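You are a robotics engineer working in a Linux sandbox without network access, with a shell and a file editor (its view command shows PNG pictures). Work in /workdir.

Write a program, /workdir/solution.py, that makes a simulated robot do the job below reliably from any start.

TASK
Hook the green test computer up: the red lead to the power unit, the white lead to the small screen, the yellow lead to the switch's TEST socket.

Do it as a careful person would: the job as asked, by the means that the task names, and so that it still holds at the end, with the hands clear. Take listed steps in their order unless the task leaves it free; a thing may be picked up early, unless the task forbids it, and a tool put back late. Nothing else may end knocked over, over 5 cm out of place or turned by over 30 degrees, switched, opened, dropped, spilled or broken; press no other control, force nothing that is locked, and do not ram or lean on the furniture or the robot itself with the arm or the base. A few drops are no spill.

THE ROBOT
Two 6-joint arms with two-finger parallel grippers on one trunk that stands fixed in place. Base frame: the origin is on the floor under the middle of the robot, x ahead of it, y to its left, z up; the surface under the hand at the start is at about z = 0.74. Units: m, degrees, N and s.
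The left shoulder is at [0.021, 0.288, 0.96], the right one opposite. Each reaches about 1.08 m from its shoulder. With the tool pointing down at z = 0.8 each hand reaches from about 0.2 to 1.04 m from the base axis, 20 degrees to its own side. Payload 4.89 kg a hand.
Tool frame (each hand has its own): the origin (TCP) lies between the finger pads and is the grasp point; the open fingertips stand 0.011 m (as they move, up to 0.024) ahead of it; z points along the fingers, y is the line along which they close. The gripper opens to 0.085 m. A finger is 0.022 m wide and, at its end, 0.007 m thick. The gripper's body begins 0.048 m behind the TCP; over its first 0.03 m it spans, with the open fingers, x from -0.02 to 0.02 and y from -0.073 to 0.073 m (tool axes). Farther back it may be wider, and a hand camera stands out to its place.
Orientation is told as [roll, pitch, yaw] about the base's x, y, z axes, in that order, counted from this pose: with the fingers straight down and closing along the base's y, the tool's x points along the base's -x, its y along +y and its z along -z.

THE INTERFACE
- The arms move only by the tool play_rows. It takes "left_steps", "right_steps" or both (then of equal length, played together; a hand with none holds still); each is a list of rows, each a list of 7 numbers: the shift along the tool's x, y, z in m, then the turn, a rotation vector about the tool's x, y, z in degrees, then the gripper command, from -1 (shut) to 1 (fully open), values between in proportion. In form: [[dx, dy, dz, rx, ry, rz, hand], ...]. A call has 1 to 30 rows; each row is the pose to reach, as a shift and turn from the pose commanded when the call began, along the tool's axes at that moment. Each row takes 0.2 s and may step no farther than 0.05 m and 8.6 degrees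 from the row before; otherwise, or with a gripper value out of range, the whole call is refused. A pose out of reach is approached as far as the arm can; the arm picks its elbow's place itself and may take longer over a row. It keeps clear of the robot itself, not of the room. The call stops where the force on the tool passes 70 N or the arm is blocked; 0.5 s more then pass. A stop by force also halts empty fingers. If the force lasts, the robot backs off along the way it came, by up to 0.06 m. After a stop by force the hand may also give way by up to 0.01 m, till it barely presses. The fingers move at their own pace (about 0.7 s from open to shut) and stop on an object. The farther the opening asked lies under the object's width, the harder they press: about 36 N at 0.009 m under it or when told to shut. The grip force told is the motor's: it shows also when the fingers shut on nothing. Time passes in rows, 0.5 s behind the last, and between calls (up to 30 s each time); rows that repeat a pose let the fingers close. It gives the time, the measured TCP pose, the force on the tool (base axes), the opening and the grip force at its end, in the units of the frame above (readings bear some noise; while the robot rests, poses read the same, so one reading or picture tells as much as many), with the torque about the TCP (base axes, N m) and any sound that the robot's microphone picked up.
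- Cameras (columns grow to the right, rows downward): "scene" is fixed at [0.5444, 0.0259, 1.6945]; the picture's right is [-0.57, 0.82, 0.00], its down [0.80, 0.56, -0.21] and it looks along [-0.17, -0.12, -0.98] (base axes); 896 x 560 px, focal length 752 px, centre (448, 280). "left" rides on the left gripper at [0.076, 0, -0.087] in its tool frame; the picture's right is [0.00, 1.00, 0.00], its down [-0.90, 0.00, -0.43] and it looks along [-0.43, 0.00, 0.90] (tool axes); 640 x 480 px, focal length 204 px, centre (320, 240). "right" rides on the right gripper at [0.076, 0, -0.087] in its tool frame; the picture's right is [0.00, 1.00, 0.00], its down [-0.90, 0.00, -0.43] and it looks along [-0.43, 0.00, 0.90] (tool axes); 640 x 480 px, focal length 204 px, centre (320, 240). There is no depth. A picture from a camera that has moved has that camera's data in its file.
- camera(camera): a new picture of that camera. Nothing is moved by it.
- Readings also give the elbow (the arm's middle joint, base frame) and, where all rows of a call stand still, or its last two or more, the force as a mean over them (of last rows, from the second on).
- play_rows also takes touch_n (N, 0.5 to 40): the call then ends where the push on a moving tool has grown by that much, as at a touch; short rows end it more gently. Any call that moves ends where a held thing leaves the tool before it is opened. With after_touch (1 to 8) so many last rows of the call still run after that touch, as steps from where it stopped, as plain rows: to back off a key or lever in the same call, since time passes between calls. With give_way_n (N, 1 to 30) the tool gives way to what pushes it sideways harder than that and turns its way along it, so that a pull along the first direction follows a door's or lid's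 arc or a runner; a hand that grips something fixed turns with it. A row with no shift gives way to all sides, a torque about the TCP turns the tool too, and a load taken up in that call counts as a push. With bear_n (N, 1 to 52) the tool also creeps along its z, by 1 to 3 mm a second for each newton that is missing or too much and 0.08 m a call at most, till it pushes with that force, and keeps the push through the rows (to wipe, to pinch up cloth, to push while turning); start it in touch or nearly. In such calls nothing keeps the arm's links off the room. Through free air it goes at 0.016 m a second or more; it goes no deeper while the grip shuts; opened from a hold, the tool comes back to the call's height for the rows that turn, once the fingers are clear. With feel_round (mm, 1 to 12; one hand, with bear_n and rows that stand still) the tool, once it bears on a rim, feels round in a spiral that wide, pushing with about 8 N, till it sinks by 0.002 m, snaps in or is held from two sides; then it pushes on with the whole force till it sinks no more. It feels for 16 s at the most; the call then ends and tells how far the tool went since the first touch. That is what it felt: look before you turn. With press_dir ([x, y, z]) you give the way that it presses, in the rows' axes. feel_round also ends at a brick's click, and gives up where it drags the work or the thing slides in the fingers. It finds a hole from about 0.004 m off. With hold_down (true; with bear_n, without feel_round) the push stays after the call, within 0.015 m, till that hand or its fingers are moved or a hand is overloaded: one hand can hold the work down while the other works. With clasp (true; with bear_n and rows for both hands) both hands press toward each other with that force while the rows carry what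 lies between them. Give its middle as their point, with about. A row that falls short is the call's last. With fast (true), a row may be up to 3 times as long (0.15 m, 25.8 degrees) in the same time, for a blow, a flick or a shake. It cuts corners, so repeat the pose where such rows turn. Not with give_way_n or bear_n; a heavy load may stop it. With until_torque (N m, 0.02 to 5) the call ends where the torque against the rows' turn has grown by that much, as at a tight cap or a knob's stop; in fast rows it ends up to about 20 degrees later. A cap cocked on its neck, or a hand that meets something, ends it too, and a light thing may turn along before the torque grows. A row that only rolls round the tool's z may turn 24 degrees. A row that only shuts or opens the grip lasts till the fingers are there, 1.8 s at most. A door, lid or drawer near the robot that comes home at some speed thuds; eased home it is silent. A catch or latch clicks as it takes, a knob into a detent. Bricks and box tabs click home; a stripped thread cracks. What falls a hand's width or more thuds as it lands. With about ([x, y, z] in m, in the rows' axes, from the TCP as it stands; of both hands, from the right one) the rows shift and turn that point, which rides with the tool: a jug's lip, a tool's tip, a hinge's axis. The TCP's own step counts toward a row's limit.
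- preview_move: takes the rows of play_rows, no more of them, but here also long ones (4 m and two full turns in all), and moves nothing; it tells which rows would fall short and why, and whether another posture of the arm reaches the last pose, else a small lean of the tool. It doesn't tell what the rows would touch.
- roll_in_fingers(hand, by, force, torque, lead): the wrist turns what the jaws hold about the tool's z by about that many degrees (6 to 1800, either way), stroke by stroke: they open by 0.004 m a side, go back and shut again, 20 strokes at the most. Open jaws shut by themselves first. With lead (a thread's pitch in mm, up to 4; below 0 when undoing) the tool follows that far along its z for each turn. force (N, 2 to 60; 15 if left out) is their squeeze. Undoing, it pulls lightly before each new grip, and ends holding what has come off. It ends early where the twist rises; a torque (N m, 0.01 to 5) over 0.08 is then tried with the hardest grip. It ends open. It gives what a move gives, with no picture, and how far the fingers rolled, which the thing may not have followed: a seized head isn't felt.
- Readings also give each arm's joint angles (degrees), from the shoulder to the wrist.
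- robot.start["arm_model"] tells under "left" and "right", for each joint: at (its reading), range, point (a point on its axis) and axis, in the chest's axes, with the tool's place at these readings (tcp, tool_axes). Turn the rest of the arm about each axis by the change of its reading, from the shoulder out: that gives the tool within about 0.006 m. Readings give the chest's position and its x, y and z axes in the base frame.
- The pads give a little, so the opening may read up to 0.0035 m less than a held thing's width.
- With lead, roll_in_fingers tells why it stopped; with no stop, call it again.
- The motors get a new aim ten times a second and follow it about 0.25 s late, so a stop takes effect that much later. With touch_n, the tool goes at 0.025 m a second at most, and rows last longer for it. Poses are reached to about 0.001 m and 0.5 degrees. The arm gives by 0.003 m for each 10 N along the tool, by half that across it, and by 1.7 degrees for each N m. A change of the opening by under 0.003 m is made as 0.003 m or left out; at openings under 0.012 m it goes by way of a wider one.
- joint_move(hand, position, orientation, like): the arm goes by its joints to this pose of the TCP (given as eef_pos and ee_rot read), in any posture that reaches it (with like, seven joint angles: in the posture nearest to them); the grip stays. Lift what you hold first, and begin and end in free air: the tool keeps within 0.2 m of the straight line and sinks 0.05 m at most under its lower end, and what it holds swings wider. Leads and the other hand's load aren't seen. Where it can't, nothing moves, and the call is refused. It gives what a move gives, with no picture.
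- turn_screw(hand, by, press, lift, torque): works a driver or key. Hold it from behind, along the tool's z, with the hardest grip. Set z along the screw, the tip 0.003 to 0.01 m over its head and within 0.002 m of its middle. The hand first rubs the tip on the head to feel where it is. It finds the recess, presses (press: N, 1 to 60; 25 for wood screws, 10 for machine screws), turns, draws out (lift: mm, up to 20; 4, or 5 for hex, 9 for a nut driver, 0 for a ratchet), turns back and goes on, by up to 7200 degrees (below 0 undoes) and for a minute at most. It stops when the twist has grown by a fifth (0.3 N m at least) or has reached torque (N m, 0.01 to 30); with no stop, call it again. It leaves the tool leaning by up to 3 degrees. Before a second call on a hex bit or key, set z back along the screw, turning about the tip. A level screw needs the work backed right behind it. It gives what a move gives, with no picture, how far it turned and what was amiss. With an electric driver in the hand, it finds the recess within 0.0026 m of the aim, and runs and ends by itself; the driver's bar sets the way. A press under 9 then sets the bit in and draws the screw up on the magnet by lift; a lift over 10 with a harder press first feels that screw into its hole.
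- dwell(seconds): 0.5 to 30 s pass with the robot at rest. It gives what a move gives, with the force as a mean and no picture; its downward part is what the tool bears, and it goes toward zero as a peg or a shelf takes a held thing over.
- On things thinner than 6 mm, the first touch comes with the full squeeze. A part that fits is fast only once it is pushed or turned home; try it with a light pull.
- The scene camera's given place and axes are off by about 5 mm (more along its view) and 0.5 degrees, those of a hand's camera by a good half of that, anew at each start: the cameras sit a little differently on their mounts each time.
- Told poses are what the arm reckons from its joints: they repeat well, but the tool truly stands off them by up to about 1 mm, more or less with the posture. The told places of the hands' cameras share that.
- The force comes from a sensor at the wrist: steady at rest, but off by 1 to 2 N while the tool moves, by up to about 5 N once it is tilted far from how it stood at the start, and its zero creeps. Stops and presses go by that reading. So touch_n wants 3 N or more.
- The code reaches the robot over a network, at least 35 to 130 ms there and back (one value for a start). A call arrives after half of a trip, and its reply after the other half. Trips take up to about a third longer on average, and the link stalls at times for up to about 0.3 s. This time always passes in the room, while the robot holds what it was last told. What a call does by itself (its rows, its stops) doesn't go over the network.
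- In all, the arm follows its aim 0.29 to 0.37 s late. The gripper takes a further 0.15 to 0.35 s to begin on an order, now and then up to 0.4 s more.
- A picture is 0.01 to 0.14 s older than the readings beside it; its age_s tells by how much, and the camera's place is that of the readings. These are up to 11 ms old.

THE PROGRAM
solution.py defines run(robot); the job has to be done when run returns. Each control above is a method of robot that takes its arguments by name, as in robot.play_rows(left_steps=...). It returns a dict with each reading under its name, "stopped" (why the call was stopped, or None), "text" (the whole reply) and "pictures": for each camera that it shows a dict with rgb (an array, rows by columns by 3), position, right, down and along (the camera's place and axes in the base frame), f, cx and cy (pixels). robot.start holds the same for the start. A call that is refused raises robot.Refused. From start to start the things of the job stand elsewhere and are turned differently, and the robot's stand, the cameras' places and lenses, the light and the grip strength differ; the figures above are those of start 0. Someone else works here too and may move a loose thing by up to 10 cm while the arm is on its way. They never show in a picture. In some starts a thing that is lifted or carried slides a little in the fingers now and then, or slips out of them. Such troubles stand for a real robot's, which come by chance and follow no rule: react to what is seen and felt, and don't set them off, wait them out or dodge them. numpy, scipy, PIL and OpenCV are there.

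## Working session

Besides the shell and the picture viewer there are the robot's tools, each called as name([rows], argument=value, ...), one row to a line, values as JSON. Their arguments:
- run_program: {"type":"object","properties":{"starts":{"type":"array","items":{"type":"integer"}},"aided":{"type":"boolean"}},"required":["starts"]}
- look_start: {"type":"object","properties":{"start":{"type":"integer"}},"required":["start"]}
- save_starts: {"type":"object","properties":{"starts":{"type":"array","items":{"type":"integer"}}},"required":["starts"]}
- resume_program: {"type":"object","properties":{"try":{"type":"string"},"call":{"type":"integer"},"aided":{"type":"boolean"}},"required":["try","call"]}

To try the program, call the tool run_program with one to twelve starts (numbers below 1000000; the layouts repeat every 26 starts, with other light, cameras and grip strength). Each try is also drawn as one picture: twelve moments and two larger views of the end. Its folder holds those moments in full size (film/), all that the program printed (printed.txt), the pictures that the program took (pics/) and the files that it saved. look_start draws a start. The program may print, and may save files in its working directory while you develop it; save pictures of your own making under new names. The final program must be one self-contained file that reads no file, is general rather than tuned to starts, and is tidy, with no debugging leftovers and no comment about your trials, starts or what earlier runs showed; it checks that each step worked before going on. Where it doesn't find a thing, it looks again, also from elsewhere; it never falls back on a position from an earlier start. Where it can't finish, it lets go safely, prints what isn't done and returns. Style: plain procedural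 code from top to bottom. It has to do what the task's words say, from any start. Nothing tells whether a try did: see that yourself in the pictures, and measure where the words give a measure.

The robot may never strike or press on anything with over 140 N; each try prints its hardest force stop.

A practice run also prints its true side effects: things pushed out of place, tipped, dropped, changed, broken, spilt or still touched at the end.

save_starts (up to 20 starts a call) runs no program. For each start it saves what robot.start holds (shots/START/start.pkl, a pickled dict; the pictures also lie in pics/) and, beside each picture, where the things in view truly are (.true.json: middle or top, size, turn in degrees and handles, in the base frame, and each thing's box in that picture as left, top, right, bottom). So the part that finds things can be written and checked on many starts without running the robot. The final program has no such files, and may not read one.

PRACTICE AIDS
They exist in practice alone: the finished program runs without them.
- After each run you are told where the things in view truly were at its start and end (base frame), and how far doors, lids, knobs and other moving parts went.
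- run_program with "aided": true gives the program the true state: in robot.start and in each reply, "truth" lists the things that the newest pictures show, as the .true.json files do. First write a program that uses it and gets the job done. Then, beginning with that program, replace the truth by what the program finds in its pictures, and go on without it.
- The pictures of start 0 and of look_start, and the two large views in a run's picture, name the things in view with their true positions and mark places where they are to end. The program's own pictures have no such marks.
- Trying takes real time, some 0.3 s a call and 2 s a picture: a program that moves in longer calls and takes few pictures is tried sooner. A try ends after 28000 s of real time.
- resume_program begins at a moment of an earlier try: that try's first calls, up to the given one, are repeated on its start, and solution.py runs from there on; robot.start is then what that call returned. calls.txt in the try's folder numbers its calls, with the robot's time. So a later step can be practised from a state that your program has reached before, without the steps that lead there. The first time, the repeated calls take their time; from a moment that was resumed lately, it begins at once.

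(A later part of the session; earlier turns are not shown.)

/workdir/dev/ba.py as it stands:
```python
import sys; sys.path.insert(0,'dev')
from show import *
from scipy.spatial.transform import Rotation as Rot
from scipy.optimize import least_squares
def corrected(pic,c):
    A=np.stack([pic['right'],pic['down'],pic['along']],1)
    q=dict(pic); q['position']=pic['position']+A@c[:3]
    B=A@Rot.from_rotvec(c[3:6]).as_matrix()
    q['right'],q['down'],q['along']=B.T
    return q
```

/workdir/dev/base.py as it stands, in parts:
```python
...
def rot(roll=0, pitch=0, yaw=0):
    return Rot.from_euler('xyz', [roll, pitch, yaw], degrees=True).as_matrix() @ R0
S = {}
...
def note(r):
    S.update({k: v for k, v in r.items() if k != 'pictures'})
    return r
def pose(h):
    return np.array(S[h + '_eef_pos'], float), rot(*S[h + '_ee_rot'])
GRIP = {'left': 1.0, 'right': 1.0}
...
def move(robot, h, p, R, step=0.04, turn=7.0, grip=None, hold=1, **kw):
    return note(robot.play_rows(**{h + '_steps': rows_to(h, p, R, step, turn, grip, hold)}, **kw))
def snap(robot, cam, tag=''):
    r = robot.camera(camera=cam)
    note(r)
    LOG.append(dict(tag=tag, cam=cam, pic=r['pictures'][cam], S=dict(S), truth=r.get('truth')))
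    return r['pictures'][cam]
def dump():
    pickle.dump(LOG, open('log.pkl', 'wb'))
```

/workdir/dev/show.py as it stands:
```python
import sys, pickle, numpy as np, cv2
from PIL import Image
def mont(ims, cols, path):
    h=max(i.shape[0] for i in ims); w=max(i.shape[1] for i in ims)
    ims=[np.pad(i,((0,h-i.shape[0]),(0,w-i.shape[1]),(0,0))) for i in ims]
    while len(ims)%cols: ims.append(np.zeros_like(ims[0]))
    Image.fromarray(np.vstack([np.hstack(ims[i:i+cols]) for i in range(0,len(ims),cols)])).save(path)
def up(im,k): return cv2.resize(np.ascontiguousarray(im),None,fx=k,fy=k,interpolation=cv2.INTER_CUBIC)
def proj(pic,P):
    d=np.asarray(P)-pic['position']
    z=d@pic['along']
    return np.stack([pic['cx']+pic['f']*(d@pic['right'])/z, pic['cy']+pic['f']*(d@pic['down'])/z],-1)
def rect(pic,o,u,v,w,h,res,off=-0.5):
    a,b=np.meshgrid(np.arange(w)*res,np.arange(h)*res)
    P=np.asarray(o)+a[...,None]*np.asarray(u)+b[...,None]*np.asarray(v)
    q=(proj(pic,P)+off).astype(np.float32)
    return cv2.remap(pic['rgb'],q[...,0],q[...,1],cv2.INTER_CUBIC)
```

View /workdir/tmp/a.png

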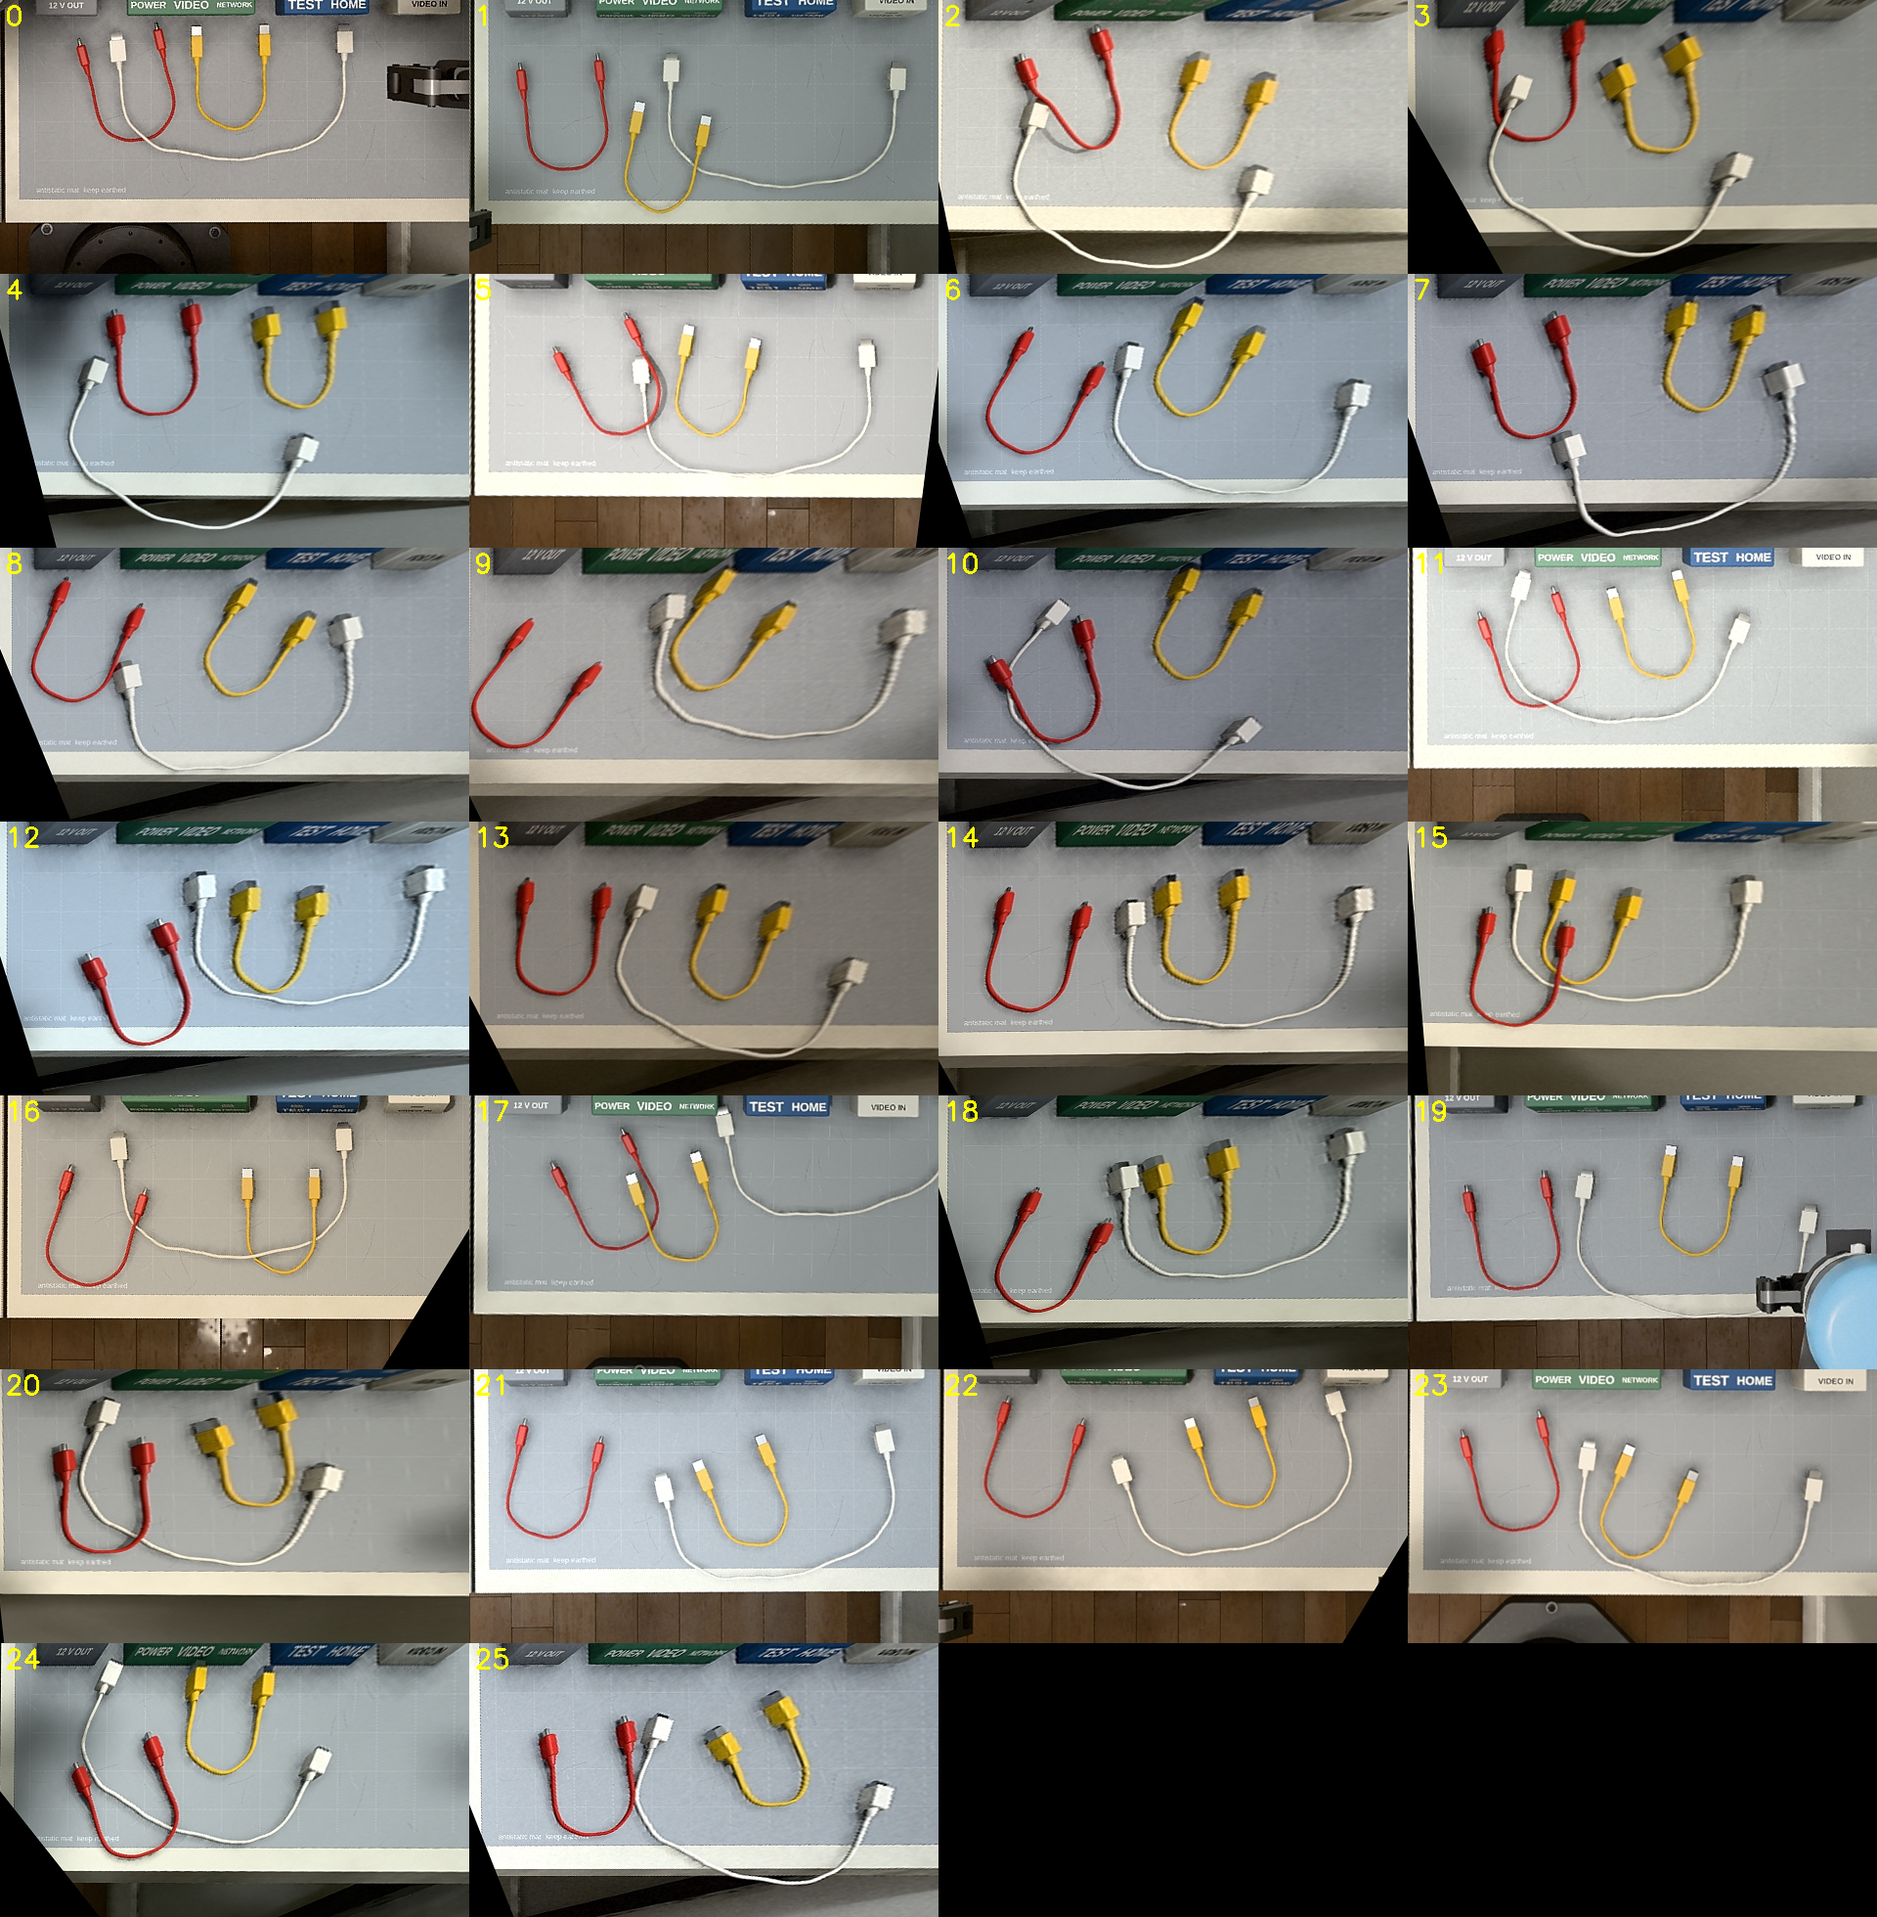

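```bash
cd /workdir; head -1 runs/005_start0/printed.txt; cat > dev/e3.py <<'E'
def st(tag, h='right'):
    print(tag, S['time'], S[h+'_eef_pos'], S[h+'_ee_rot'], 'F', S[h+'_ft_force'], 'T', S[h+'_torque'], 'gap', S[h+'_finger_gap'], (S['stopped'] or '')[:30], [l for l in S['text'].split('\n') if not l.startswith(('left', 'right', 'chest', 'time', 'stop'))])
def gc(w): return w / 0.085 * 2 - 1
def settle(robot, h, t, R):
    for k in range(3):
        move(robot, h, t, R, step=0.01)
        if np.linalg.norm(pose(h)[0] - t) < 0.0003: break
def run(robot):
    note(robot.start)
    h = 'right'
    move(robot, 'left', [0.45, 0.35, 1.1], rot())
    for name, c, yaw, tip, w, hz, sy in [('yellow', (0.534, -0.159), 1, 0.013, 0.014, 0.0065, -0.138), ('white', (0.535, -0.261), 1, 0.009, 0.02, 0.006, -0.288), ('red', (0.519, 0.073), 15, 0.010, 0.012, 0.006, 0.152)]:
        a = np.array([np.cos(np.radians(yaw)), np.sin(np.radians(yaw)), 0])
        g = np.array([*c, 0.765]) - a * (tip / 2 + 0.001)
        move(robot, h, g + [0, 0, 0.09], rot(0, 0, yaw), grip=gc(w + 0.016), hold=3)
        move(robot, h, g, rot(0, 0, yaw), step=0.015)
        move(robot, h, g, rot(0, 0, yaw), grip=-1, hold=4); st('shut'); snap(robot, h, 'shut')
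        zg = S[h + '_eef_pos'][2]
        move(robot, h, g + [-0.005, 0, 0.03], rot(0, 0, yaw), step=0.01)
        t = np.array([0.5495 - tip - 0.004, -0.0617 + sy, 0.7758 + zg - 0.74 - hz])
        print(name, t, 'face at', 0.5495 - tip)
        for dy, dz in [(0, 0), (1, 0), (-1, 0), (0, 1), (0, -1), (1.7, 0), (-1.7, 0), (0, 1.7), (0, -1.7), (2.4, 0), (0, 2.4), (0, -2.4)]:
            q = t + [0, dy / 1000, dz / 1000]
            settle(robot, h, q, rot())
            p0 = pose(h)[0]
            if dy == dz == 0: snap(robot, h, 'pre')
            note(robot.play_rows(right_steps=[[-0.001 * min(k, 10), 0, 0, 0, 0, 0, -1] for k in range(2, 13)]))
            st('  %s depth %.1f' % (np.round((p0 - t)[1:] * 1000, 1), (pose(h)[0][0] - 0.5495 + tip) * 1000))
            note(robot.play_rows(right_steps=[[0.002 * min(k, 5), 0, 0, 0, 0, 0, -1] for k in range(1, 7)]))
        settle(robot, h, t + [0, 0.002, 0.0025], rot()); snap(robot, h, 'pre')
        move(robot, h, t + [0.006, 0.002, 0.0025], rot(), step=0.001, touch_n=3); st('touch')
        note(robot.play_rows(right_steps=[[0, 0, 0, 0, 0, 0, -1]] * 5, bear_n=25, feel_round=5, press_dir=[-1, 0, 0])); st('felt'); print(S['stopped'])
        snap(robot, h, 'in')
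        note(robot.play_rows(right_steps=[[0, 0, 0, 0, 0, 0, -1]] * 3)); st('rest')
        for k in range(8):
            note(robot.play_rows(right_steps=[[0.001, 0, 0, 0, 0, 0, -1]] * 3)); st('  pull')
            if S[h + '_ft_force'][0] > 12: break
        note(robot.play_rows(right_steps=[[0, 0, 0, 0, 0, 0, -1]] * 10, bear_n=25, press_dir=[-1, 0, 0])); st('bear')
        note(robot.play_rows(right_steps=[[0, 0, 0, 0, 0, 0, gc(w + 0.012)]] * 4)); GRIP[h] = gc(w + 0.012); st('open')
        p, R = pose(h)
        move(robot, h, p + [0, 0, 0.07], R, step=0.01); snap(robot, h, 'up')
    dump()
E
cat dev/base.py dev/e3.py > solution.py
```

```text
touch [0.4704, -0.2002, 0.7625] [0.0, 0.1, 0.0] F [0.3, 0.1, 0.5] T [0.0, 0.04, 0.03] gap 0.0405 0.1 stopped in row 16 (right hand): the force on the tool changed by as much as was asked; the commanded pose now lies on the row's line, as far along as the tool got ["stopped in row 16 (right hand): the force on the tool changed by as much as was asked; the commanded pose now lies on the row's line, as far along as the tool got"]
```

run_program(starts=[0], aided=true)

```text
start 0: the program ran to its end; ended at 420 s after 256 calls; force stops 0; side effects: none; picture: runs/006_start0/film.png
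truly, at the start (base frame, m): red lead middle [0.446, 0.004, 0.743]; red plug middle [0.519, 0.073, 0.746], turned -75.0 degrees; red plug middle [0.539, -0.025, 0.746], turned -77.0 degrees; white lead middle [0.421, -0.122, 0.743]; white plug middle [0.525, 0.028, 0.746], turned -85.0 degrees; white plug middle [0.535, -0.261, 0.746], turned -89.0 degrees; yellow lead middle [0.456, -0.117, 0.743]; yellow plug middle [0.533, -0.073, 0.746], turned -89.0 degrees; yellow plug middle [0.534, -0.159, 0.746], turned -89.0 degrees; pencil middle [0.685, 0.255, 0.744], turned 8.0 degrees; red tray middle [0.47, 0.285, 0.753], turned -90.0 degrees; parts bin middle [0.69, 0.4, 0.802], turned -90.0 degrees
truly, at the end (base frame, m): red lead middle [0.465, 0.036, 0.756]; red plug middle [0.555, 0.09, 0.777], turned -90.0 degrees; red plug middle [0.541, -0.025, 0.746], turned -91.0 degrees; white lead middle [0.454, -0.184, 0.751]; white plug middle [0.524, 0.021, 0.746], turned -56.0 degrees; white plug middle [0.553, -0.35, 0.777], turned -91.0 degrees; yellow lead middle [0.47, -0.153, 0.755]; yellow plug middle [0.534, -0.076, 0.746], turned -66.0 degrees; yellow plug middle [0.552, -0.2, 0.776], turned -90.0 degrees; pencil middle [0.685, 0.255, 0.744], turned 8.0 degrees; red tray middle [0.47, 0.285, 0.753], turned -90.0 degrees; yellow clamp bar middle [0.36, 0.35, 0.745], turned -88.0 degrees; parts bin middle [0.69, 0.4, 0.802], turned -90.0 degrees; used adapter board middle [0.86, 0.245, 0.744], turned -142.0 degrees; battery unit case middle [0.465, 0.46, 0.765], turned -90.0 degrees; used adapter board middle [0.745, 0.415, 0.748], turned -104.0 degrees
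0.4] F [-8.4, -5.5, 2.6] T [-0.03, 0.1, -0.1] gap 0.0119  []
  [-1.8 -0.6] depth 3.6 346.5 [0.5431, 0.09, 0.7951] [0.1, 0.3, 0.0] F [-7.9, 2.5, 3.0] T [0.07, 0.08, 0.09] gap 0.0119  []
  [0.6 1.5] depth 3.6 354.8 [0.5431, 0.0899, 0.7952] [0.1, 0.3, 0.3] F [-6.0, -1.7, -0.7] T [0.0, 0.2, 0.0] gap 0.0119  []
  [ 0.1 -1.1] depth 3.9 363.1 [0.5434, 0.0903, 0.7945] [0.0, 0.2, 0.2] F [-7.4, -1.8, 3.9] T [-0.04, 0.03, -0.02] gap 0.0119  []
  [ 2.8 -0.4] depth 1.2 371.4 [0.5407, 0.0931, 0.7943] [-0.4, 0.3, 0.3] F [-13.9, -1.7, 3.1] T [0.06, 0.16, 0.0] gap 0.0119  []
  [-0.1  2. ] depth 3.7 379.7 [0.5432, 0.0899, 0.7951] [0.1, 0.4, 0.3] F [-5.9, 0.9, -1.0] T [0.08, 0.19, 0.05] gap 0.0119  []
  [ 0.3 -2.4] depth 1.6 387.9 [0.5411, 0.0903, 0.7923] [-0.2, 0.7, -0.1] F [-10.3, -2.0, 2.3] T [0.06, 0.16, -0.01] gap 0.0119  []
touch 395.7 [0.5409, 0.0919, 0.7971] [-0.1, 0.2, -0.1] F [-0.9, -0.6, -0.7] T [0.05, 0.11, 0.01] gap 0.0119  []
felt 399.7 [0.5511, 0.0905, 0.796] [-1.2, 3.8, 0.0] F [-1.4, -0.2, -0.1] T [0.04, 0.01, 0.02] gap 0.0119 stopped in row 5 (right hand): ['the right tool went since the first touch: [0.01, -0.0015, -0.0007]', 'heard: snap']
stopped in row 5 (right hand): it sank and bears again, or is held from two sides; the commanded pose is now the measured one
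rest 401.1 [0.5511, 0.0905, 0.796] [-1.2, 3.7, 0.1] F [-0.4, -0.6, -0.1] T [0.06, 0.02, 0.0] gap 0.0119  []
  pull 402.6 [0.5511, 0.0905, 0.796] [-1.2, 3.8, 0.1] F [-0.6, -0.5, -0.2] T [0.03, -0.02, 0.02] gap 0.0119  []
  pull 404.0 [0.551, 0.0905, 0.796] [-1.2, 3.6, 0.0] F [3.7, -0.4, -0.8] T [0.03, -0.05, 0.02] gap 0.0119  []
  pull 405.3 [0.551, 0.0904, 0.7959] [-1.1, 3.5, 0.1] F [6.2, 1.3, -1.7] T [0.08, -0.07, 0.05] gap 0.0119  []
  pull 406.6 [0.5507, 0.0904, 0.7959] [-1.1, 3.3, 0.1] F [9.4, 1.2, -2.6] T [0.07, -0.13, 0.06] gap 0.0119  []
  pull 408.0 [0.5504, 0.0903, 0.7958] [-1.1, 3.3, 0.1] F [9.4, 1.3, -2.4] T [0.07, -0.15, 0.06] gap 0.0119  []
  pull 409.3 [0.549, 0.0903, 0.7961] [-1.1, 3.3, 0.1] F [9.3, 0.4, -2.2] T [0.08, -0.16, 0.04] gap 0.0119  []
  pull 410.6 [0.5474, 0.0904, 0.7961] [-1.1, 3.4, 0.1] F [8.1, 1.0, -2.2] T [0.11, -0.14, 0.05] gap 0.0119  []
  pull 412.0 [0.5474, 0.0904, 0.7961] [-1.1, 3.4, 0.1] F [9.3, 1.1, -2.7] T [0.11, -0.14, 0.06] gap 0.0119  []
bear 414.7 [0.5513, 0.0907, 0.7963] [-1.4, 4.7, 0.1] F [-24.8, -4.1, 6.3] T [-0.06, 0.18, -0.06] gap 0.0119  []
open 417.1 [0.552, 0.0914, 0.7963] [-1.4, 4.6, 0.0] F [-0.2, -0.1, -0.5] T [-0.01, -0.02, 0.03] gap 0.024  []
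```

```bash
cd /workdir; cut -c1-330 runs/006_start0/printed.txt
```

```text
shut 9.2 [0.5269, -0.1588, 0.7654] [0.2, -0.1, 1.0] F [0.3, 0.1, -0.3] T [-0.01, 0.06, 0.02] gap 0.014  []
yellow [ 0.5325 -0.1997  0.7947] face at 0.5365
  [0.1 0.1] depth 4.8 15.9 [0.5413, -0.1998, 0.7944] [-0.1, 0.1, 0.0] F [-5.5, 0.9, 1.2] T [-0.02, 0.05, 0.03] gap 0.014  []
  [ 2.  -0.4] depth 4.0 24.2 [0.5405, -0.1996, 0.7945] [-0.4, 0.5, -0.2] F [-5.1, -3.9, 0.1] T [-0.04, 0.08, -0.1] gap 0.014  []
  [-0.8 -0.7] depth 3.9 32.5 [0.5404, -0.2003, 0.7943] [0.2, 0.0, 0.1] F [-4.8, 2.5, 0.8] T [-0.05, 0.05, 0.06] gap 0.014  []
  [0.4 0.8] depth 4.7 40.8 [0.5412, -0.1997, 0.7948] [0.1, 0.4, -0.1] F [-5.5, -0.6, -1.6] T [-0.04, 0.13, 0.01] gap 0.014  []
  [-0.5 -1.9] depth 4.6 49.1 [0.5411, -0.1999, 0.7942] [0.1, 0.1, 0.0] F [-4.9, 0.5, 4.1] T [0.04, 0.02, 0.03] gap 0.014  []
  [1.6 0.1] depth 1.0 57.4 [0.5375, -0.1983, 0.7949] [0.1, 0.6, 0.5] F [-14.1, -0.1, 3.3] T [-0.02, 0.16, 0.07] gap 0.014  []
  [-2.  -0.2] depth 0.7 65.6 [0.5372, -0.2019, 0.7948] [-0.4, 0.5, 0.2] F [-14.9, 0.4, 3.0] T [0.01, 0.1, -0.05] gap 0.014  []
  [0.2 1.4] depth 4.6 73.9 [0.5411, -0.1999, 0.7951] [0.0, 0.5, -0.2] F [-5.2, -0.6, -1.9] T [-0.05, 0.15, -0.02] gap 0.014  []
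  [-0.3 -1.5] depth 3.9 82.2 [0.5404, -0.1997, 0.7944] [0.1, 0.1, -0.2] F [-4.5, 0.3, 4.2] T [0.0, -0.04, 0.01] gap 0.014  []
  [2.7 0.2] depth 0.8 90.5 [0.5373, -0.197, 0.795] [0.0, 0.6, 0.3] F [-12.7, -2.2, 3.4] T [-0.06, 0.13, 0.0] gap 0.014  []
  [0.2 2.5] depth 4.0 98.8 [0.5405, -0.1998, 0.7951] [-0.4, 0.3, 0.2] F [-4.5, -0.9, -4.1] T [0.03, 0.15, -0.02] gap 0.014  []
  [-0.5 -2.2] depth 1.9 107.0 [0.5384, -0.1999, 0.7929] [-0.1, 0.1, 0.2] F [-13.8, -0.1, 4.2] T [0.01, 0.21, -0.03] gap 0.014  []
touch 114.7 [0.5371, -0.1976, 0.7974] [0.0, 0.1, -0.3] F [-0.6, -0.2, -0.3] T [0.03, -0.02, 0.01] gap 0.014 stopped in row 7 (right hand): []
felt 121.2 [0.5469, -0.1995, 0.7959] [-0.1, 3.1, -0.2] F [-2.6, -0.4, -0.2] T [0.01, -0.04, 0.0] gap 0.014 stopped in row 5 (right hand): ['the right tool went since the first touch: [0.0093, -0.0019, -0.0016]']
stopped in row 5 (right hand): it sank and bears again, or is held from two sides; the commanded pose is now the measured one
rest 122.7 [0.5468, -0.1995, 0.7958] [-0.1, 2.9, -0.2] F [-0.9, -0.1, -0.4] T [0.02, -0.11, 0.0] gap 0.014  []
  pull 124.0 [0.5468, -0.1995, 0.7958] [-0.1, 2.9, -0.2] F [-0.8, -0.1, -0.4] T [0.02, -0.12, 0.0] gap 0.014  []
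  pull 125.3 [0.5467, -0.1995, 0.7958] [-0.1, 2.7, -0.2] F [3.3, -0.5, -1.3] T [0.0, -0.22, -0.01] gap 0.014  []
  pull 126.7 [0.5466, -0.1996, 0.7957] [-0.1, 2.6, -0.1] F [6.3, 1.5, -1.8] T [-0.03, -0.21, 0.03] gap 0.014  []
  pull 128.0 [0.5464, -0.1995, 0.7957] [-0.1, 2.4, -0.1] F [10.4, 0.9, -2.9] T [0.03, -0.26, 0.03] gap 0.014  []
  pull 129.3 [0.5459, -0.1999, 0.7959] [-0.1, 2.4, -0.2] F [10.7, 0.9, -2.8] T [0.02, -0.25, 0.03] gap 0.014  []
  pull 130.7 [0.541, -0.1995, 0.7965] [-0.2, 3.0, -0.2] F [-0.8, -1.1, 2.8] T [0.06, -0.02, -0.02] gap 0.014  []
  pull 132.0 [0.54, -0.2, 0.7965] [-0.1, 3.1, -0.1] F [-0.6, 0.3, 0.3] T [0.0, -0.01, 0.01] gap 0.014  []
  pull 133.3 [0.5395, -0.1994, 0.7963] [-0.1, 3.1, -0.2] F [0.0, -0.3, 0.2] T [0.04, 0.0, 0.01] gap 0.014  []
bear 136.1 [0.546, -0.1995, 0.7963] [-0.2, 4.0, -0.2] F [-23.5, -0.1, 8.7] T [-0.01, 0.18, 0.01] gap 0.014  []
open 138.4 [0.5459, -0.1995, 0.7963] [-0.2, 3.9, -0.1] F [-0.1, -0.1, 0.0] T [-0.01, -0.02, 0.02] gap 0.0259  []
shut 146.9 [0.5298, -0.261, 0.7645] [-0.1, 0.0, 0.9] F [0.3, 0.0, 0.6] T [-0.02, 0.05, 0.03] gap 0.02  []
white [ 0.5365 -0.3497  0.7943] face at 0.5405
  [ 0.1 -0.1] depth 3.9 156.7 [0.5444, -0.35, 0.7949] [0.3, 0.4, 0.0] F [-9.1, 0.3, 2.0] T [0.03, 0.13, 0.02] gap 0.02  []
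  [ 1.4 -0.7] depth 0.6 165.0 [0.5411, -0.3483, 0.7933] [0.4, 0.8, 0.2] F [-18.8, -0.5, 4.5] T [0.04, 0.33, 0.12] gap 0.02  []
  [-1.6 -0.4] depth 2.9 173.3 [0.5434, -0.3504, 0.7948] [0.2, 0.3, 0.1] F [-10.9, 3.0, 4.9] T [0.06, 0.08, 0.05] gap 0.02  []
  [-0.2  1.1] depth 3.3 181.6 [0.5438, -0.3498, 0.7949] [0.0, 0.6, 0.0] F [-9.8, -1.3, -0.7] T [0.0, 0.19, -0.02] gap 0.02  []
  [-0.9 -0.6] depth 2.9 189.9 [0.5434, -0.35, 0.7946] [0.1, 0.2, 0.1] F [-8.0, 0.8, 4.2] T [0.0, 0.1, 0.03] gap 0.02  []
  [ 1.2 -0.5] depth 2.6 198.2 [0.5431, -0.3493, 0.7948] [-0.2, 0.4, -0.1] F [-9.8, -4.2, 1.6] T [-0.01, 0.11, -0.07] gap 0.02  []
  [-2.  -0.8] depth 3.9 206.5 [0.5444, -0.3503, 0.7944] [0.2, 0.2, 0.2] F [-9.4, 3.5, 4.1] T [0.04, 0.06, 0.08] gap 0.02  []
  [-0.   1.8] depth 3.1 214.9 [0.5436, -0.3498, 0.7947] [0.0, 0.6, 0.0] F [-9.9, -0.9, -0.6] T [-0.03, 0.18, 0.0] gap 0.02  []
  [ 0.4 -1.3] depth 0.9 223.1 [0.5414, -0.3495, 0.7925] [-0.1, 0.8, 0.0] F [-17.9, -2.1, 3.9] T [-0.03, 0.27, 0.0] gap 0.02  []
  [ 2.6 -0.1] depth 0.8 230.3 [0.5413, -0.3468, 0.7945] [0.0, 0.7, 0.2] F [-15.4, -1.0, 3.5] T [0.05, 0.17, 0.09] gap 0.02  []
  [-0.3  1.5] depth 3.1 238.6 [0.5436, -0.3496, 0.7953] [0.0, 0.6, 0.0] F [-9.1, -1.2, -0.4] T [-0.02, 0.24, 0.0] gap 0.02  []
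  [-0.6 -2.5] depth 0.7 246.8 [0.5412, -0.3499, 0.7921] [0.0, 0.7, 0.0] F [-15.2, -0.6, 3.3] T [0.01, 0.2, 0.0] gap 0.02  []
touch 254.4 [0.5409, -0.3475, 0.7969] [0.0, 0.0, 0.0] F [-0.5, -0.6, -0.4] T [0.05, 0.0, 0.0] gap 0.02 stopped in row 7 (right hand): []
felt 260.7 [0.551, -0.3499, 0.7965] [-0.2, 4.4, 0.0] F [-2.5, -0.6, 0.3] T [0.07, -0.01, 0.03] gap 0.02 stopped in row 5 (right hand): ['the right tool went since the first touch: [0.0099, -0.0025, -0.0005]', 'heard: snap']
stopped in row 5 (right hand): it sank and bears again, or is held from two sides; the commanded pose is now the measured one
rest 262.1 [0.5509, -0.3499, 0.7965] [-0.2, 4.3, 0.0] F [-0.8, -0.8, -0.3] T [0.07, -0.02, 0.02] gap 0.02  []
  pull 263.5 [0.5509, -0.3499, 0.7965] [-0.2, 4.3, 0.0] F [-0.8, -0.7, -0.4] T [0.05, -0.01, 0.01] gap 0.02  []
  pull 264.9 [0.5509, -0.3499, 0.7964] [-0.2, 4.2, 0.0] F [3.8, -1.0, -1.6] T [0.05, -0.09, 0.01] gap 0.02  []
  pull 266.2 [0.5508, -0.3499, 0.7964] [-0.1, 4.1, 0.0] F [6.7, 0.7, -1.9] T [0.09, -0.09, 0.02] gap 0.02  []
  pull 267.5 [0.5502, -0.35, 0.7965] [-0.2, 3.9, 0.0] F [9.3, 0.2, -2.5] T [0.08, -0.12, 0.01] gap 0.02  []
  pull 268.9 [0.5497, -0.3501, 0.7965] [-0.2, 3.9, 0.0] F [9.5, 0.2, -2.5] T [0.08, -0.11, 0.01] gap 0.02  []
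  pull 270.2 [0.549, -0.3502, 0.7967] [-0.2, 3.9, 0.0] F [10.1, 0.4, -2.7] T [0.07, -0.13, 0.02] gap 0.02  []
  pull 271.5 [0.5438, -0.3499, 0.7971] [-0.3, 4.5, -0.1] F [-2.3, -0.7, 0.8] T [-0.03, 0.04, 0.0] gap 0.02  ['heard: pop']
  pull 272.9 [0.5437, -0.3499, 0.7971] [-0.2, 4.5, -0.1] F [-0.3, -0.2, -0.2] T [0.01, 0.02, 0.01] gap 0.02  []
bear 275.6 [0.5496, -0.3499, 0.797] [-0.1, 5.4, -0.1] F [-22.7, -0.5, 8.4] T [0.17, 0.24, -0.06] gap 0.02  []
open 278.0 [0.5495, -0.35, 0.797] [-0.1, 5.3, -0.1] F [-0.1, -0.3, 0.0] T [0.03, -0.01, 0.01] gap 0.0321  []
shut 287.8 [0.5138, 0.0713, 0.7648] [0.0, 0.0, 15.4] F [0.1, -0.4, -0.1] T [0.06, 0.05, 0.02] gap 0.0119  []
red [0.5355 0.0903 0.7946] face at 0.5395
  [-0.1  0.4] depth 3.7 296.6 [0.5432, 0.0902, 0.7953] [-0.4, 0.6, 0.2] F [-8.9, -4.1, 1.9] T [0.04, 0.04, -0.06] gap 0.0119  []
  [0.9 0.2] depth 3.6 304.9 [0.5431, 0.0904, 0.7953] [-0.4, 0.5, -0.2] F [-6.6, -3.1, 1.6] T [-0.04, 0.04, -0.04] gap 0.0119  []
  [-1.3  0. ] depth 3.6 313.4 [0.5431, 0.09, 0.7949] [0.1, 0.2, 0.0] F [-7.8, -0.3, 4.0] T [0.08, 0.11, 0.02] gap 0.0119  []
  [-0.5  0.8] depth 3.8 321.7 [0.5433, 0.0901, 0.7951] [0.0, 0.3, 0.0] F [-7.5, -1.5, 1.4] T [0.03, 0.17, 0.0] gap 0.0119  []
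  [-0.6 -0.7] depth 3.7 329.9 [0.5432, 0.0901, 0.795] [-0.1, 0.5, 0.0] F [-7.2, 0.3, 3.4] T [0.01, 0.08, 0.02] gap 0.0119  []
  [1.7 0.6] depth 3.6 338.2 [0.5431, 0.0905, 0.795] [-0.4, 0.4, -0.4] F [-8.4, -5.5, 2.6] T [-0.03, 0.1, -0.1] gap 0.0119  []
  [-1.8 -0.6] depth 3.6 346.5 [0.5431, 0.09, 0.7951] [0.1, 0.3, 0.0] F [-7.9, 2.5, 3.0] T [0.07, 0.08, 0.09] gap 0.0119  []
  [0.6 1.5] depth 3.6 354.8 [0.5431, 0.0899, 0.7952] [0.1, 0.3, 0.3] F [-6.0, -1.7, -0.7] T [0.0, 0.2, 0.0] gap 0.0119  []
  [ 0.1 -1.1] depth 3.9 363.1 [0.5434, 0.0903, 0.7945] [0.0, 0.2, 0.2] F [-7.4, -1.8, 3.9] T [-0.04, 0.03, -0.02] gap 0.0119  []
  [ 2.8 -0.4] depth 1.2 371.4 [0.5407, 0.0931, 0.7943] [-0.4, 0.3, 0.3] F [-13.9, -1.7, 3.1] T [0.06, 0.16, 0.0] gap 0.0119  []
  [-0.1  2. ] depth 3.7 379.7 [0.5432, 0.0899, 0.7951] [0.1, 0.4, 0.3] F [-5.9, 0.9, -1.0] T [0.08, 0.19, 0.05] gap 0.0119  []
  [ 0.3 -2.4] depth 1.6 387.9 [0.5411, 0.0903, 0.7923] [-0.2, 0.7, -0.1] F [-10.3, -2.0, 2.3] T [0.06, 0.16, -0.01] gap 0.0119  []
touch 395.7 [0.5409, 0.0919, 0.7971] [-0.1, 0.2, -0.1] F [-0.9, -0.6, -0.7] T [0.05, 0.11, 0.01] gap 0.0119  []
felt 399.7 [0.5511, 0.0905, 0.796] [-1.2, 3.8, 0.0] F [-1.4, -0.2, -0.1] T [0.04, 0.01, 0.02] gap 0.0119 stopped in row 5 (right hand): ['the right tool went since the first touch: [0.01, -0.0015, -0.0007]', 'heard: snap']
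stopped in row 5 (right hand): it sank and bears again, or is held from two sides; the commanded pose is now the measured one
rest 401.1 [0.5511, 0.0905, 0.796] [-1.2, 3.7, 0.1] F [-0.4, -0.6, -0.1] T [0.06, 0.02, 0.0] gap 0.0119  []
  pull 402.6 [0.5511, 0.0905, 0.796] [-1.2, 3.8, 0.1] F [-0.6, -0.5, -0.2] T [0.03, -0.02, 0.02] gap 0.0119  []
  pull 404.0 [0.551, 0.0905, 0.796] [-1.2, 3.6, 0.0] F [3.7, -0.4, -0.8] T [0.03, -0.05, 0.02] gap 0.0119  []
  pull 405.3 [0.551, 0.0904, 0.7959] [-1.1, 3.5, 0.1] F [6.2, 1.3, -1.7] T [0.08, -0.07, 0.05] gap 0.0119  []
  pull 406.6 [0.5507, 0.0904, 0.7959] [-1.1, 3.3, 0.1] F [9.4, 1.2, -2.6] T [0.07, -0.13, 0.06] gap 0.0119  []
  pull 408.0 [0.5504, 0.0903, 0.7958] [-1.1, 3.3, 0.1] F [9.4, 1.3, -2.4] T [0.07, -0.15, 0.06] gap 0.0119  []
  pull 409.3 [0.549, 0.0903, 0.7961] [-1.1, 3.3, 0.1] F [9.3, 0.4, -2.2] T [0.08, -0.16, 0.04] gap 0.0119  []
  pull 410.6 [0.5474, 0.0904, 0.7961] [-1.1, 3.4, 0.1] F [8.1, 1.0, -2.2] T [0.11, -0.14, 0.05] gap 0.0119  []
  pull 412.0 [0.5474, 0.0904, 0.7961] [-1.1, 3.4, 0.1] F [9.3, 1.1, -2.7] T [0.11, -0.14, 0.06] gap 0.0119  []
bear 414.7 [0.5513, 0.0907, 0.7963] [-1.4, 4.7, 0.1] F [-24.8, -4.1, 6.3] T [-0.06, 0.18, -0.06] gap 0.0119  []
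open 417.1 [0.552, 0.0914, 0.7963] [-1.4, 4.6, 0.0] F [-0.2, -0.1, -0.5] T [-0.01, -0.02, 0.03] gap 0.024  []
```

```bash
cd /workdir; python3 -c "
import sys; sys.path.insert(0,'dev')
from show import *
def g(im): return (255*(im/255.)**0.55).astype(np.uint8)
ims=[]
for s in [1,3,5,12]:
    d=pickle.load(open(f'shots/{s}/start.pkl','rb'))
    ims.append(up(g(d['pictures']['right']['rgb'][255:345,200:440]),4))
L=pickle.load(open('runs/004_start0/log.pkl','rb'))
for i in [14,15,16,17]:
    ims.append(up(g(L[i]['pic']['rgb'][245:335,200:440]),4))
mont(ims,2,'tmp/a.png')
"
```

```text
(no output)
```

View /workdir/tmp/a.png

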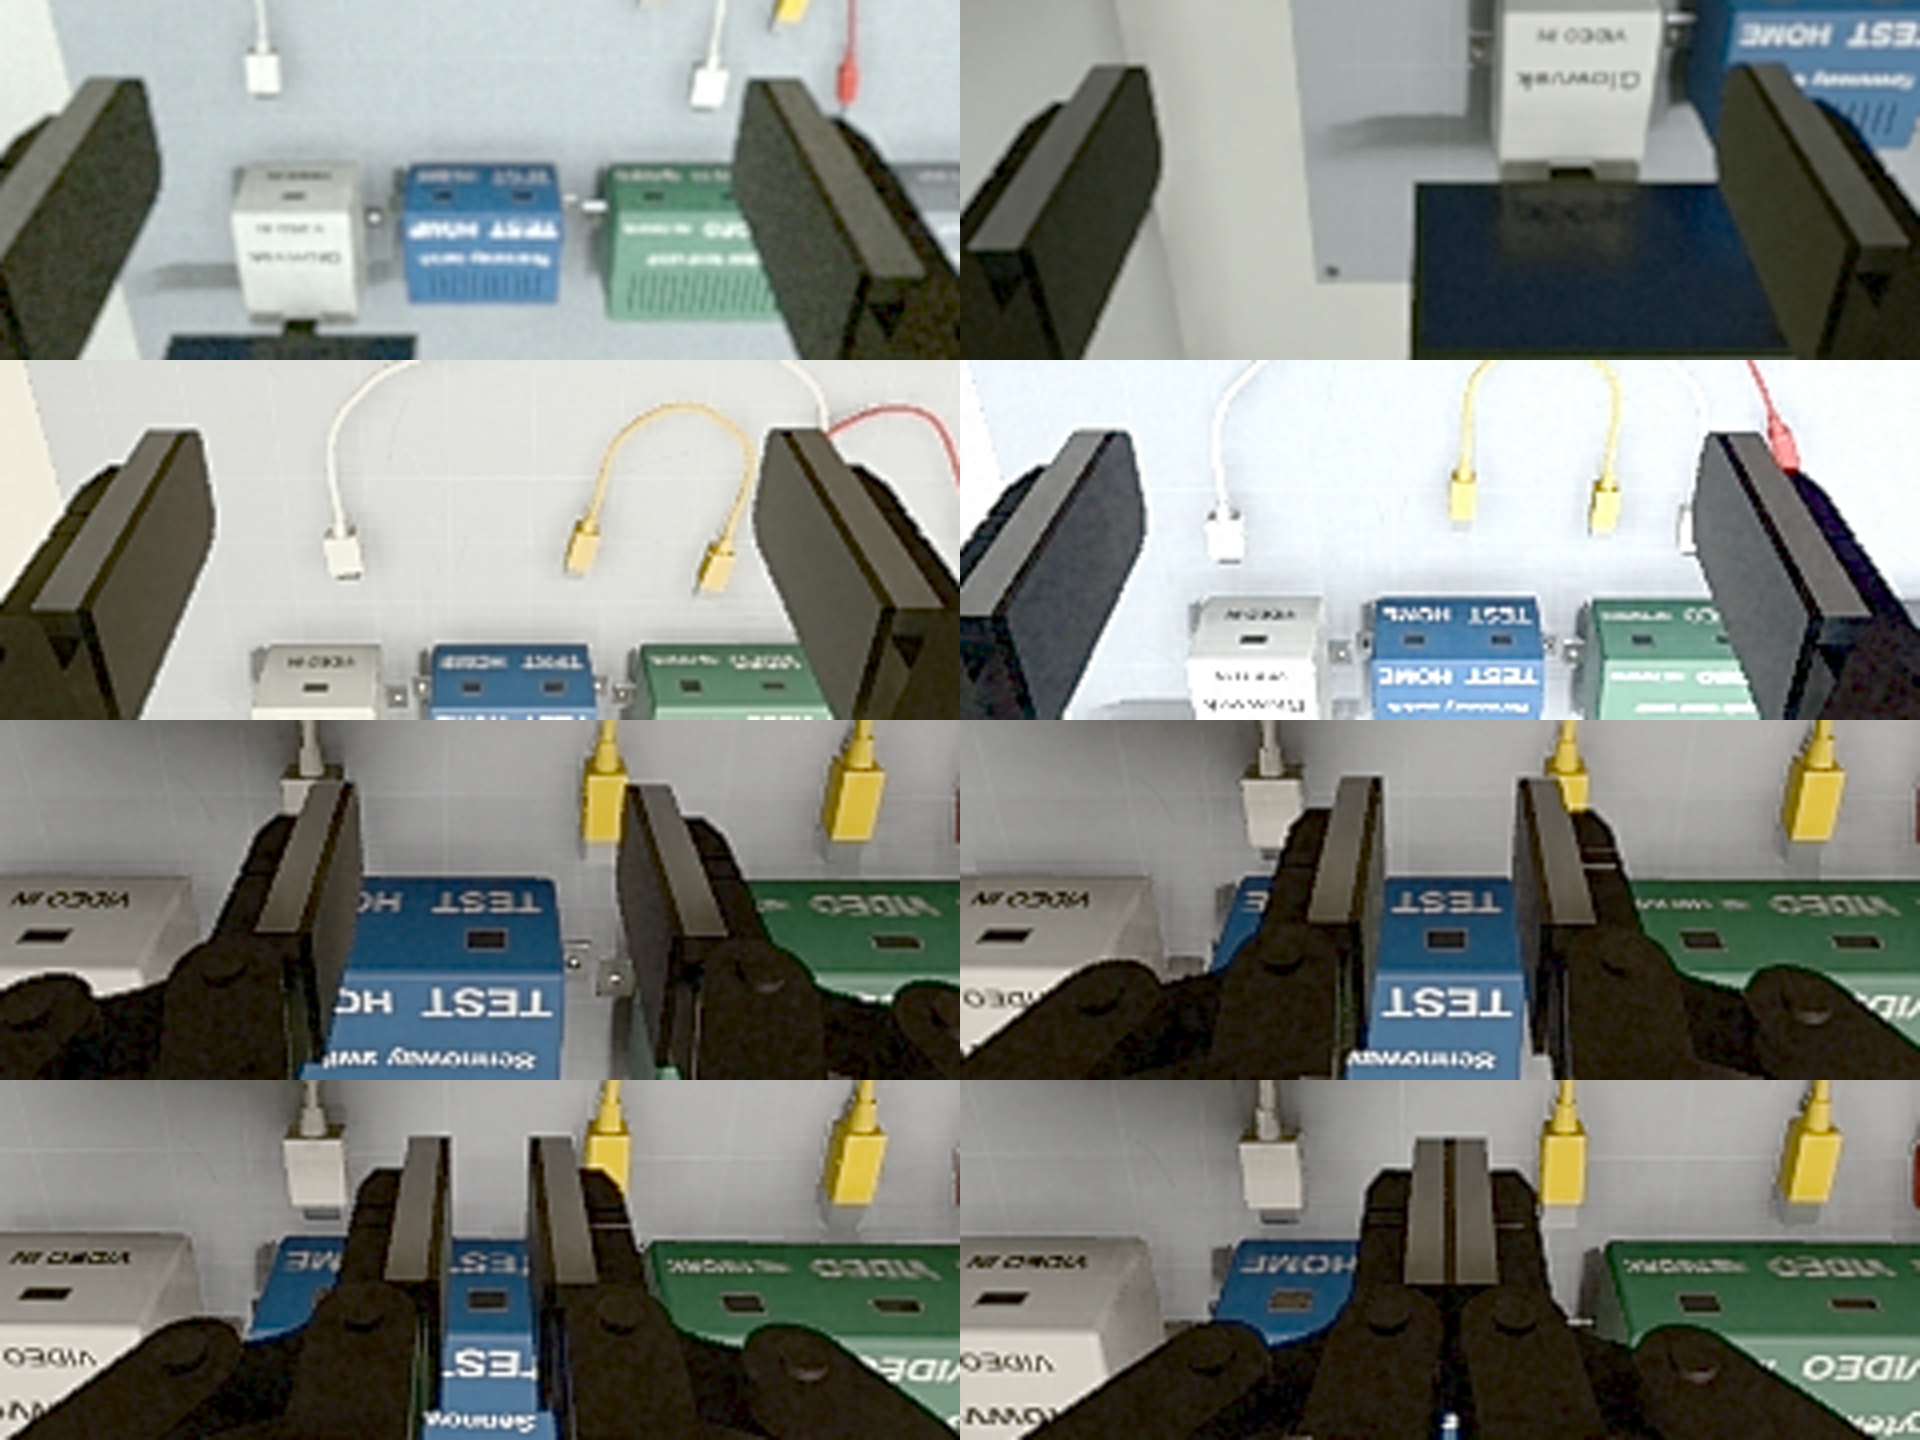

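```bash
cd /workdir; cat > dev/t.py <<'E'
from ba import *
import json
ims=[]
for s in range(26):
    d=pickle.load(open(f'shots/{s}/start.pkl','rb'))
    line=f'{s} '
    for c in ['left','right']:
        pic=d['pictures'][c]
        for t in json.load(open(f'shots/{s}/pics/000_{c}.true.json'))['things']:
            if t['name']=='white plug':
                a=np.radians(t['yaw']+90); P=np.array(t['centre'])-0.005*np.array([np.cos(a),np.sin(a),-1.2])
                u,v=proj(pic,P).astype(int)
                if v>268: continue
                w=pic['rgb'][v-3:v+4,u-3:u+4].reshape(-1,3); k=np.argsort(w.sum(1))[-12:]
                bg=np.median(pic['rgb'][v-20:v+5,u-25:u+25].reshape(-1,3),0)
                line+=f" {c[0]} {w[k].mean(0).astype(int)} / {bg.astype(int)}"; break
    print(line)
    if s in (5,11,12,13,21,3): ims.append(d['pictures']['right']['rgb'])
mont(ims,3,'tmp/a.png')
E
python3 dev/t.py
```

```text
0  l [254 231 208] / [161 147 140] r [219 210 193] / [133 126 123]
1  l [255 255 242] / [175 180 173]
2  l [255 253 225] / [253 231 212] r [252 235 219] / [215 212 204]
3  l [255 251 232] / [172 173 170] r [211 213 201] / [128 136 137]
4  l [215 214 202] / [137 140 142] r [238 228 217] / [146 145 148]
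5 
6  l [251 246 234] / [159 159 158] r [221 230 227] / [137 148 154]
7  l [245 239 240] / [177 180 192] r [237 232 225] / [170 172 178]
8  l [226 229 229] / [186 198 211] r [236 240 241] / [184 196 210]
9  r [240 230 212] / [170 169 166]
10  l [206 208 207] / [128 133 143] r [255 255 255] / [189 193 205]
11  l [223 225 211] / [160 161 159]
12 
13  l [229 219 199] / [157 153 145] r [201 185 163] / [130 121 112]
14  l [223 220 210] / [159 161 161] r [243 242 227] / [164 168 167]
15 
16 
17 
18  l [247 254 241] / [174 185 182] r [254 250 233] / [179 181 175]
19  l [242 247 241] / [174 184 190] r [255 255 255] / [184 185 185]
20  l [215 213 203] / [160 165 166] r [224 214 190] / [155 152 143]
21  l [255 255 255] / [230 238 242]
22  l [238 221 201] / [164 158 151] r [254 247 226] / [170 172 168]
23  l [237 231 216] / [158 156 150] r [253 248 233] / [173 173 168]
24  l [254 250 236] / [160 164 164] r [228 240 238] / [127 142 150]
25  l [255 255 255] / [188 198 210] r [254 253 248] / [191 197 204]
```

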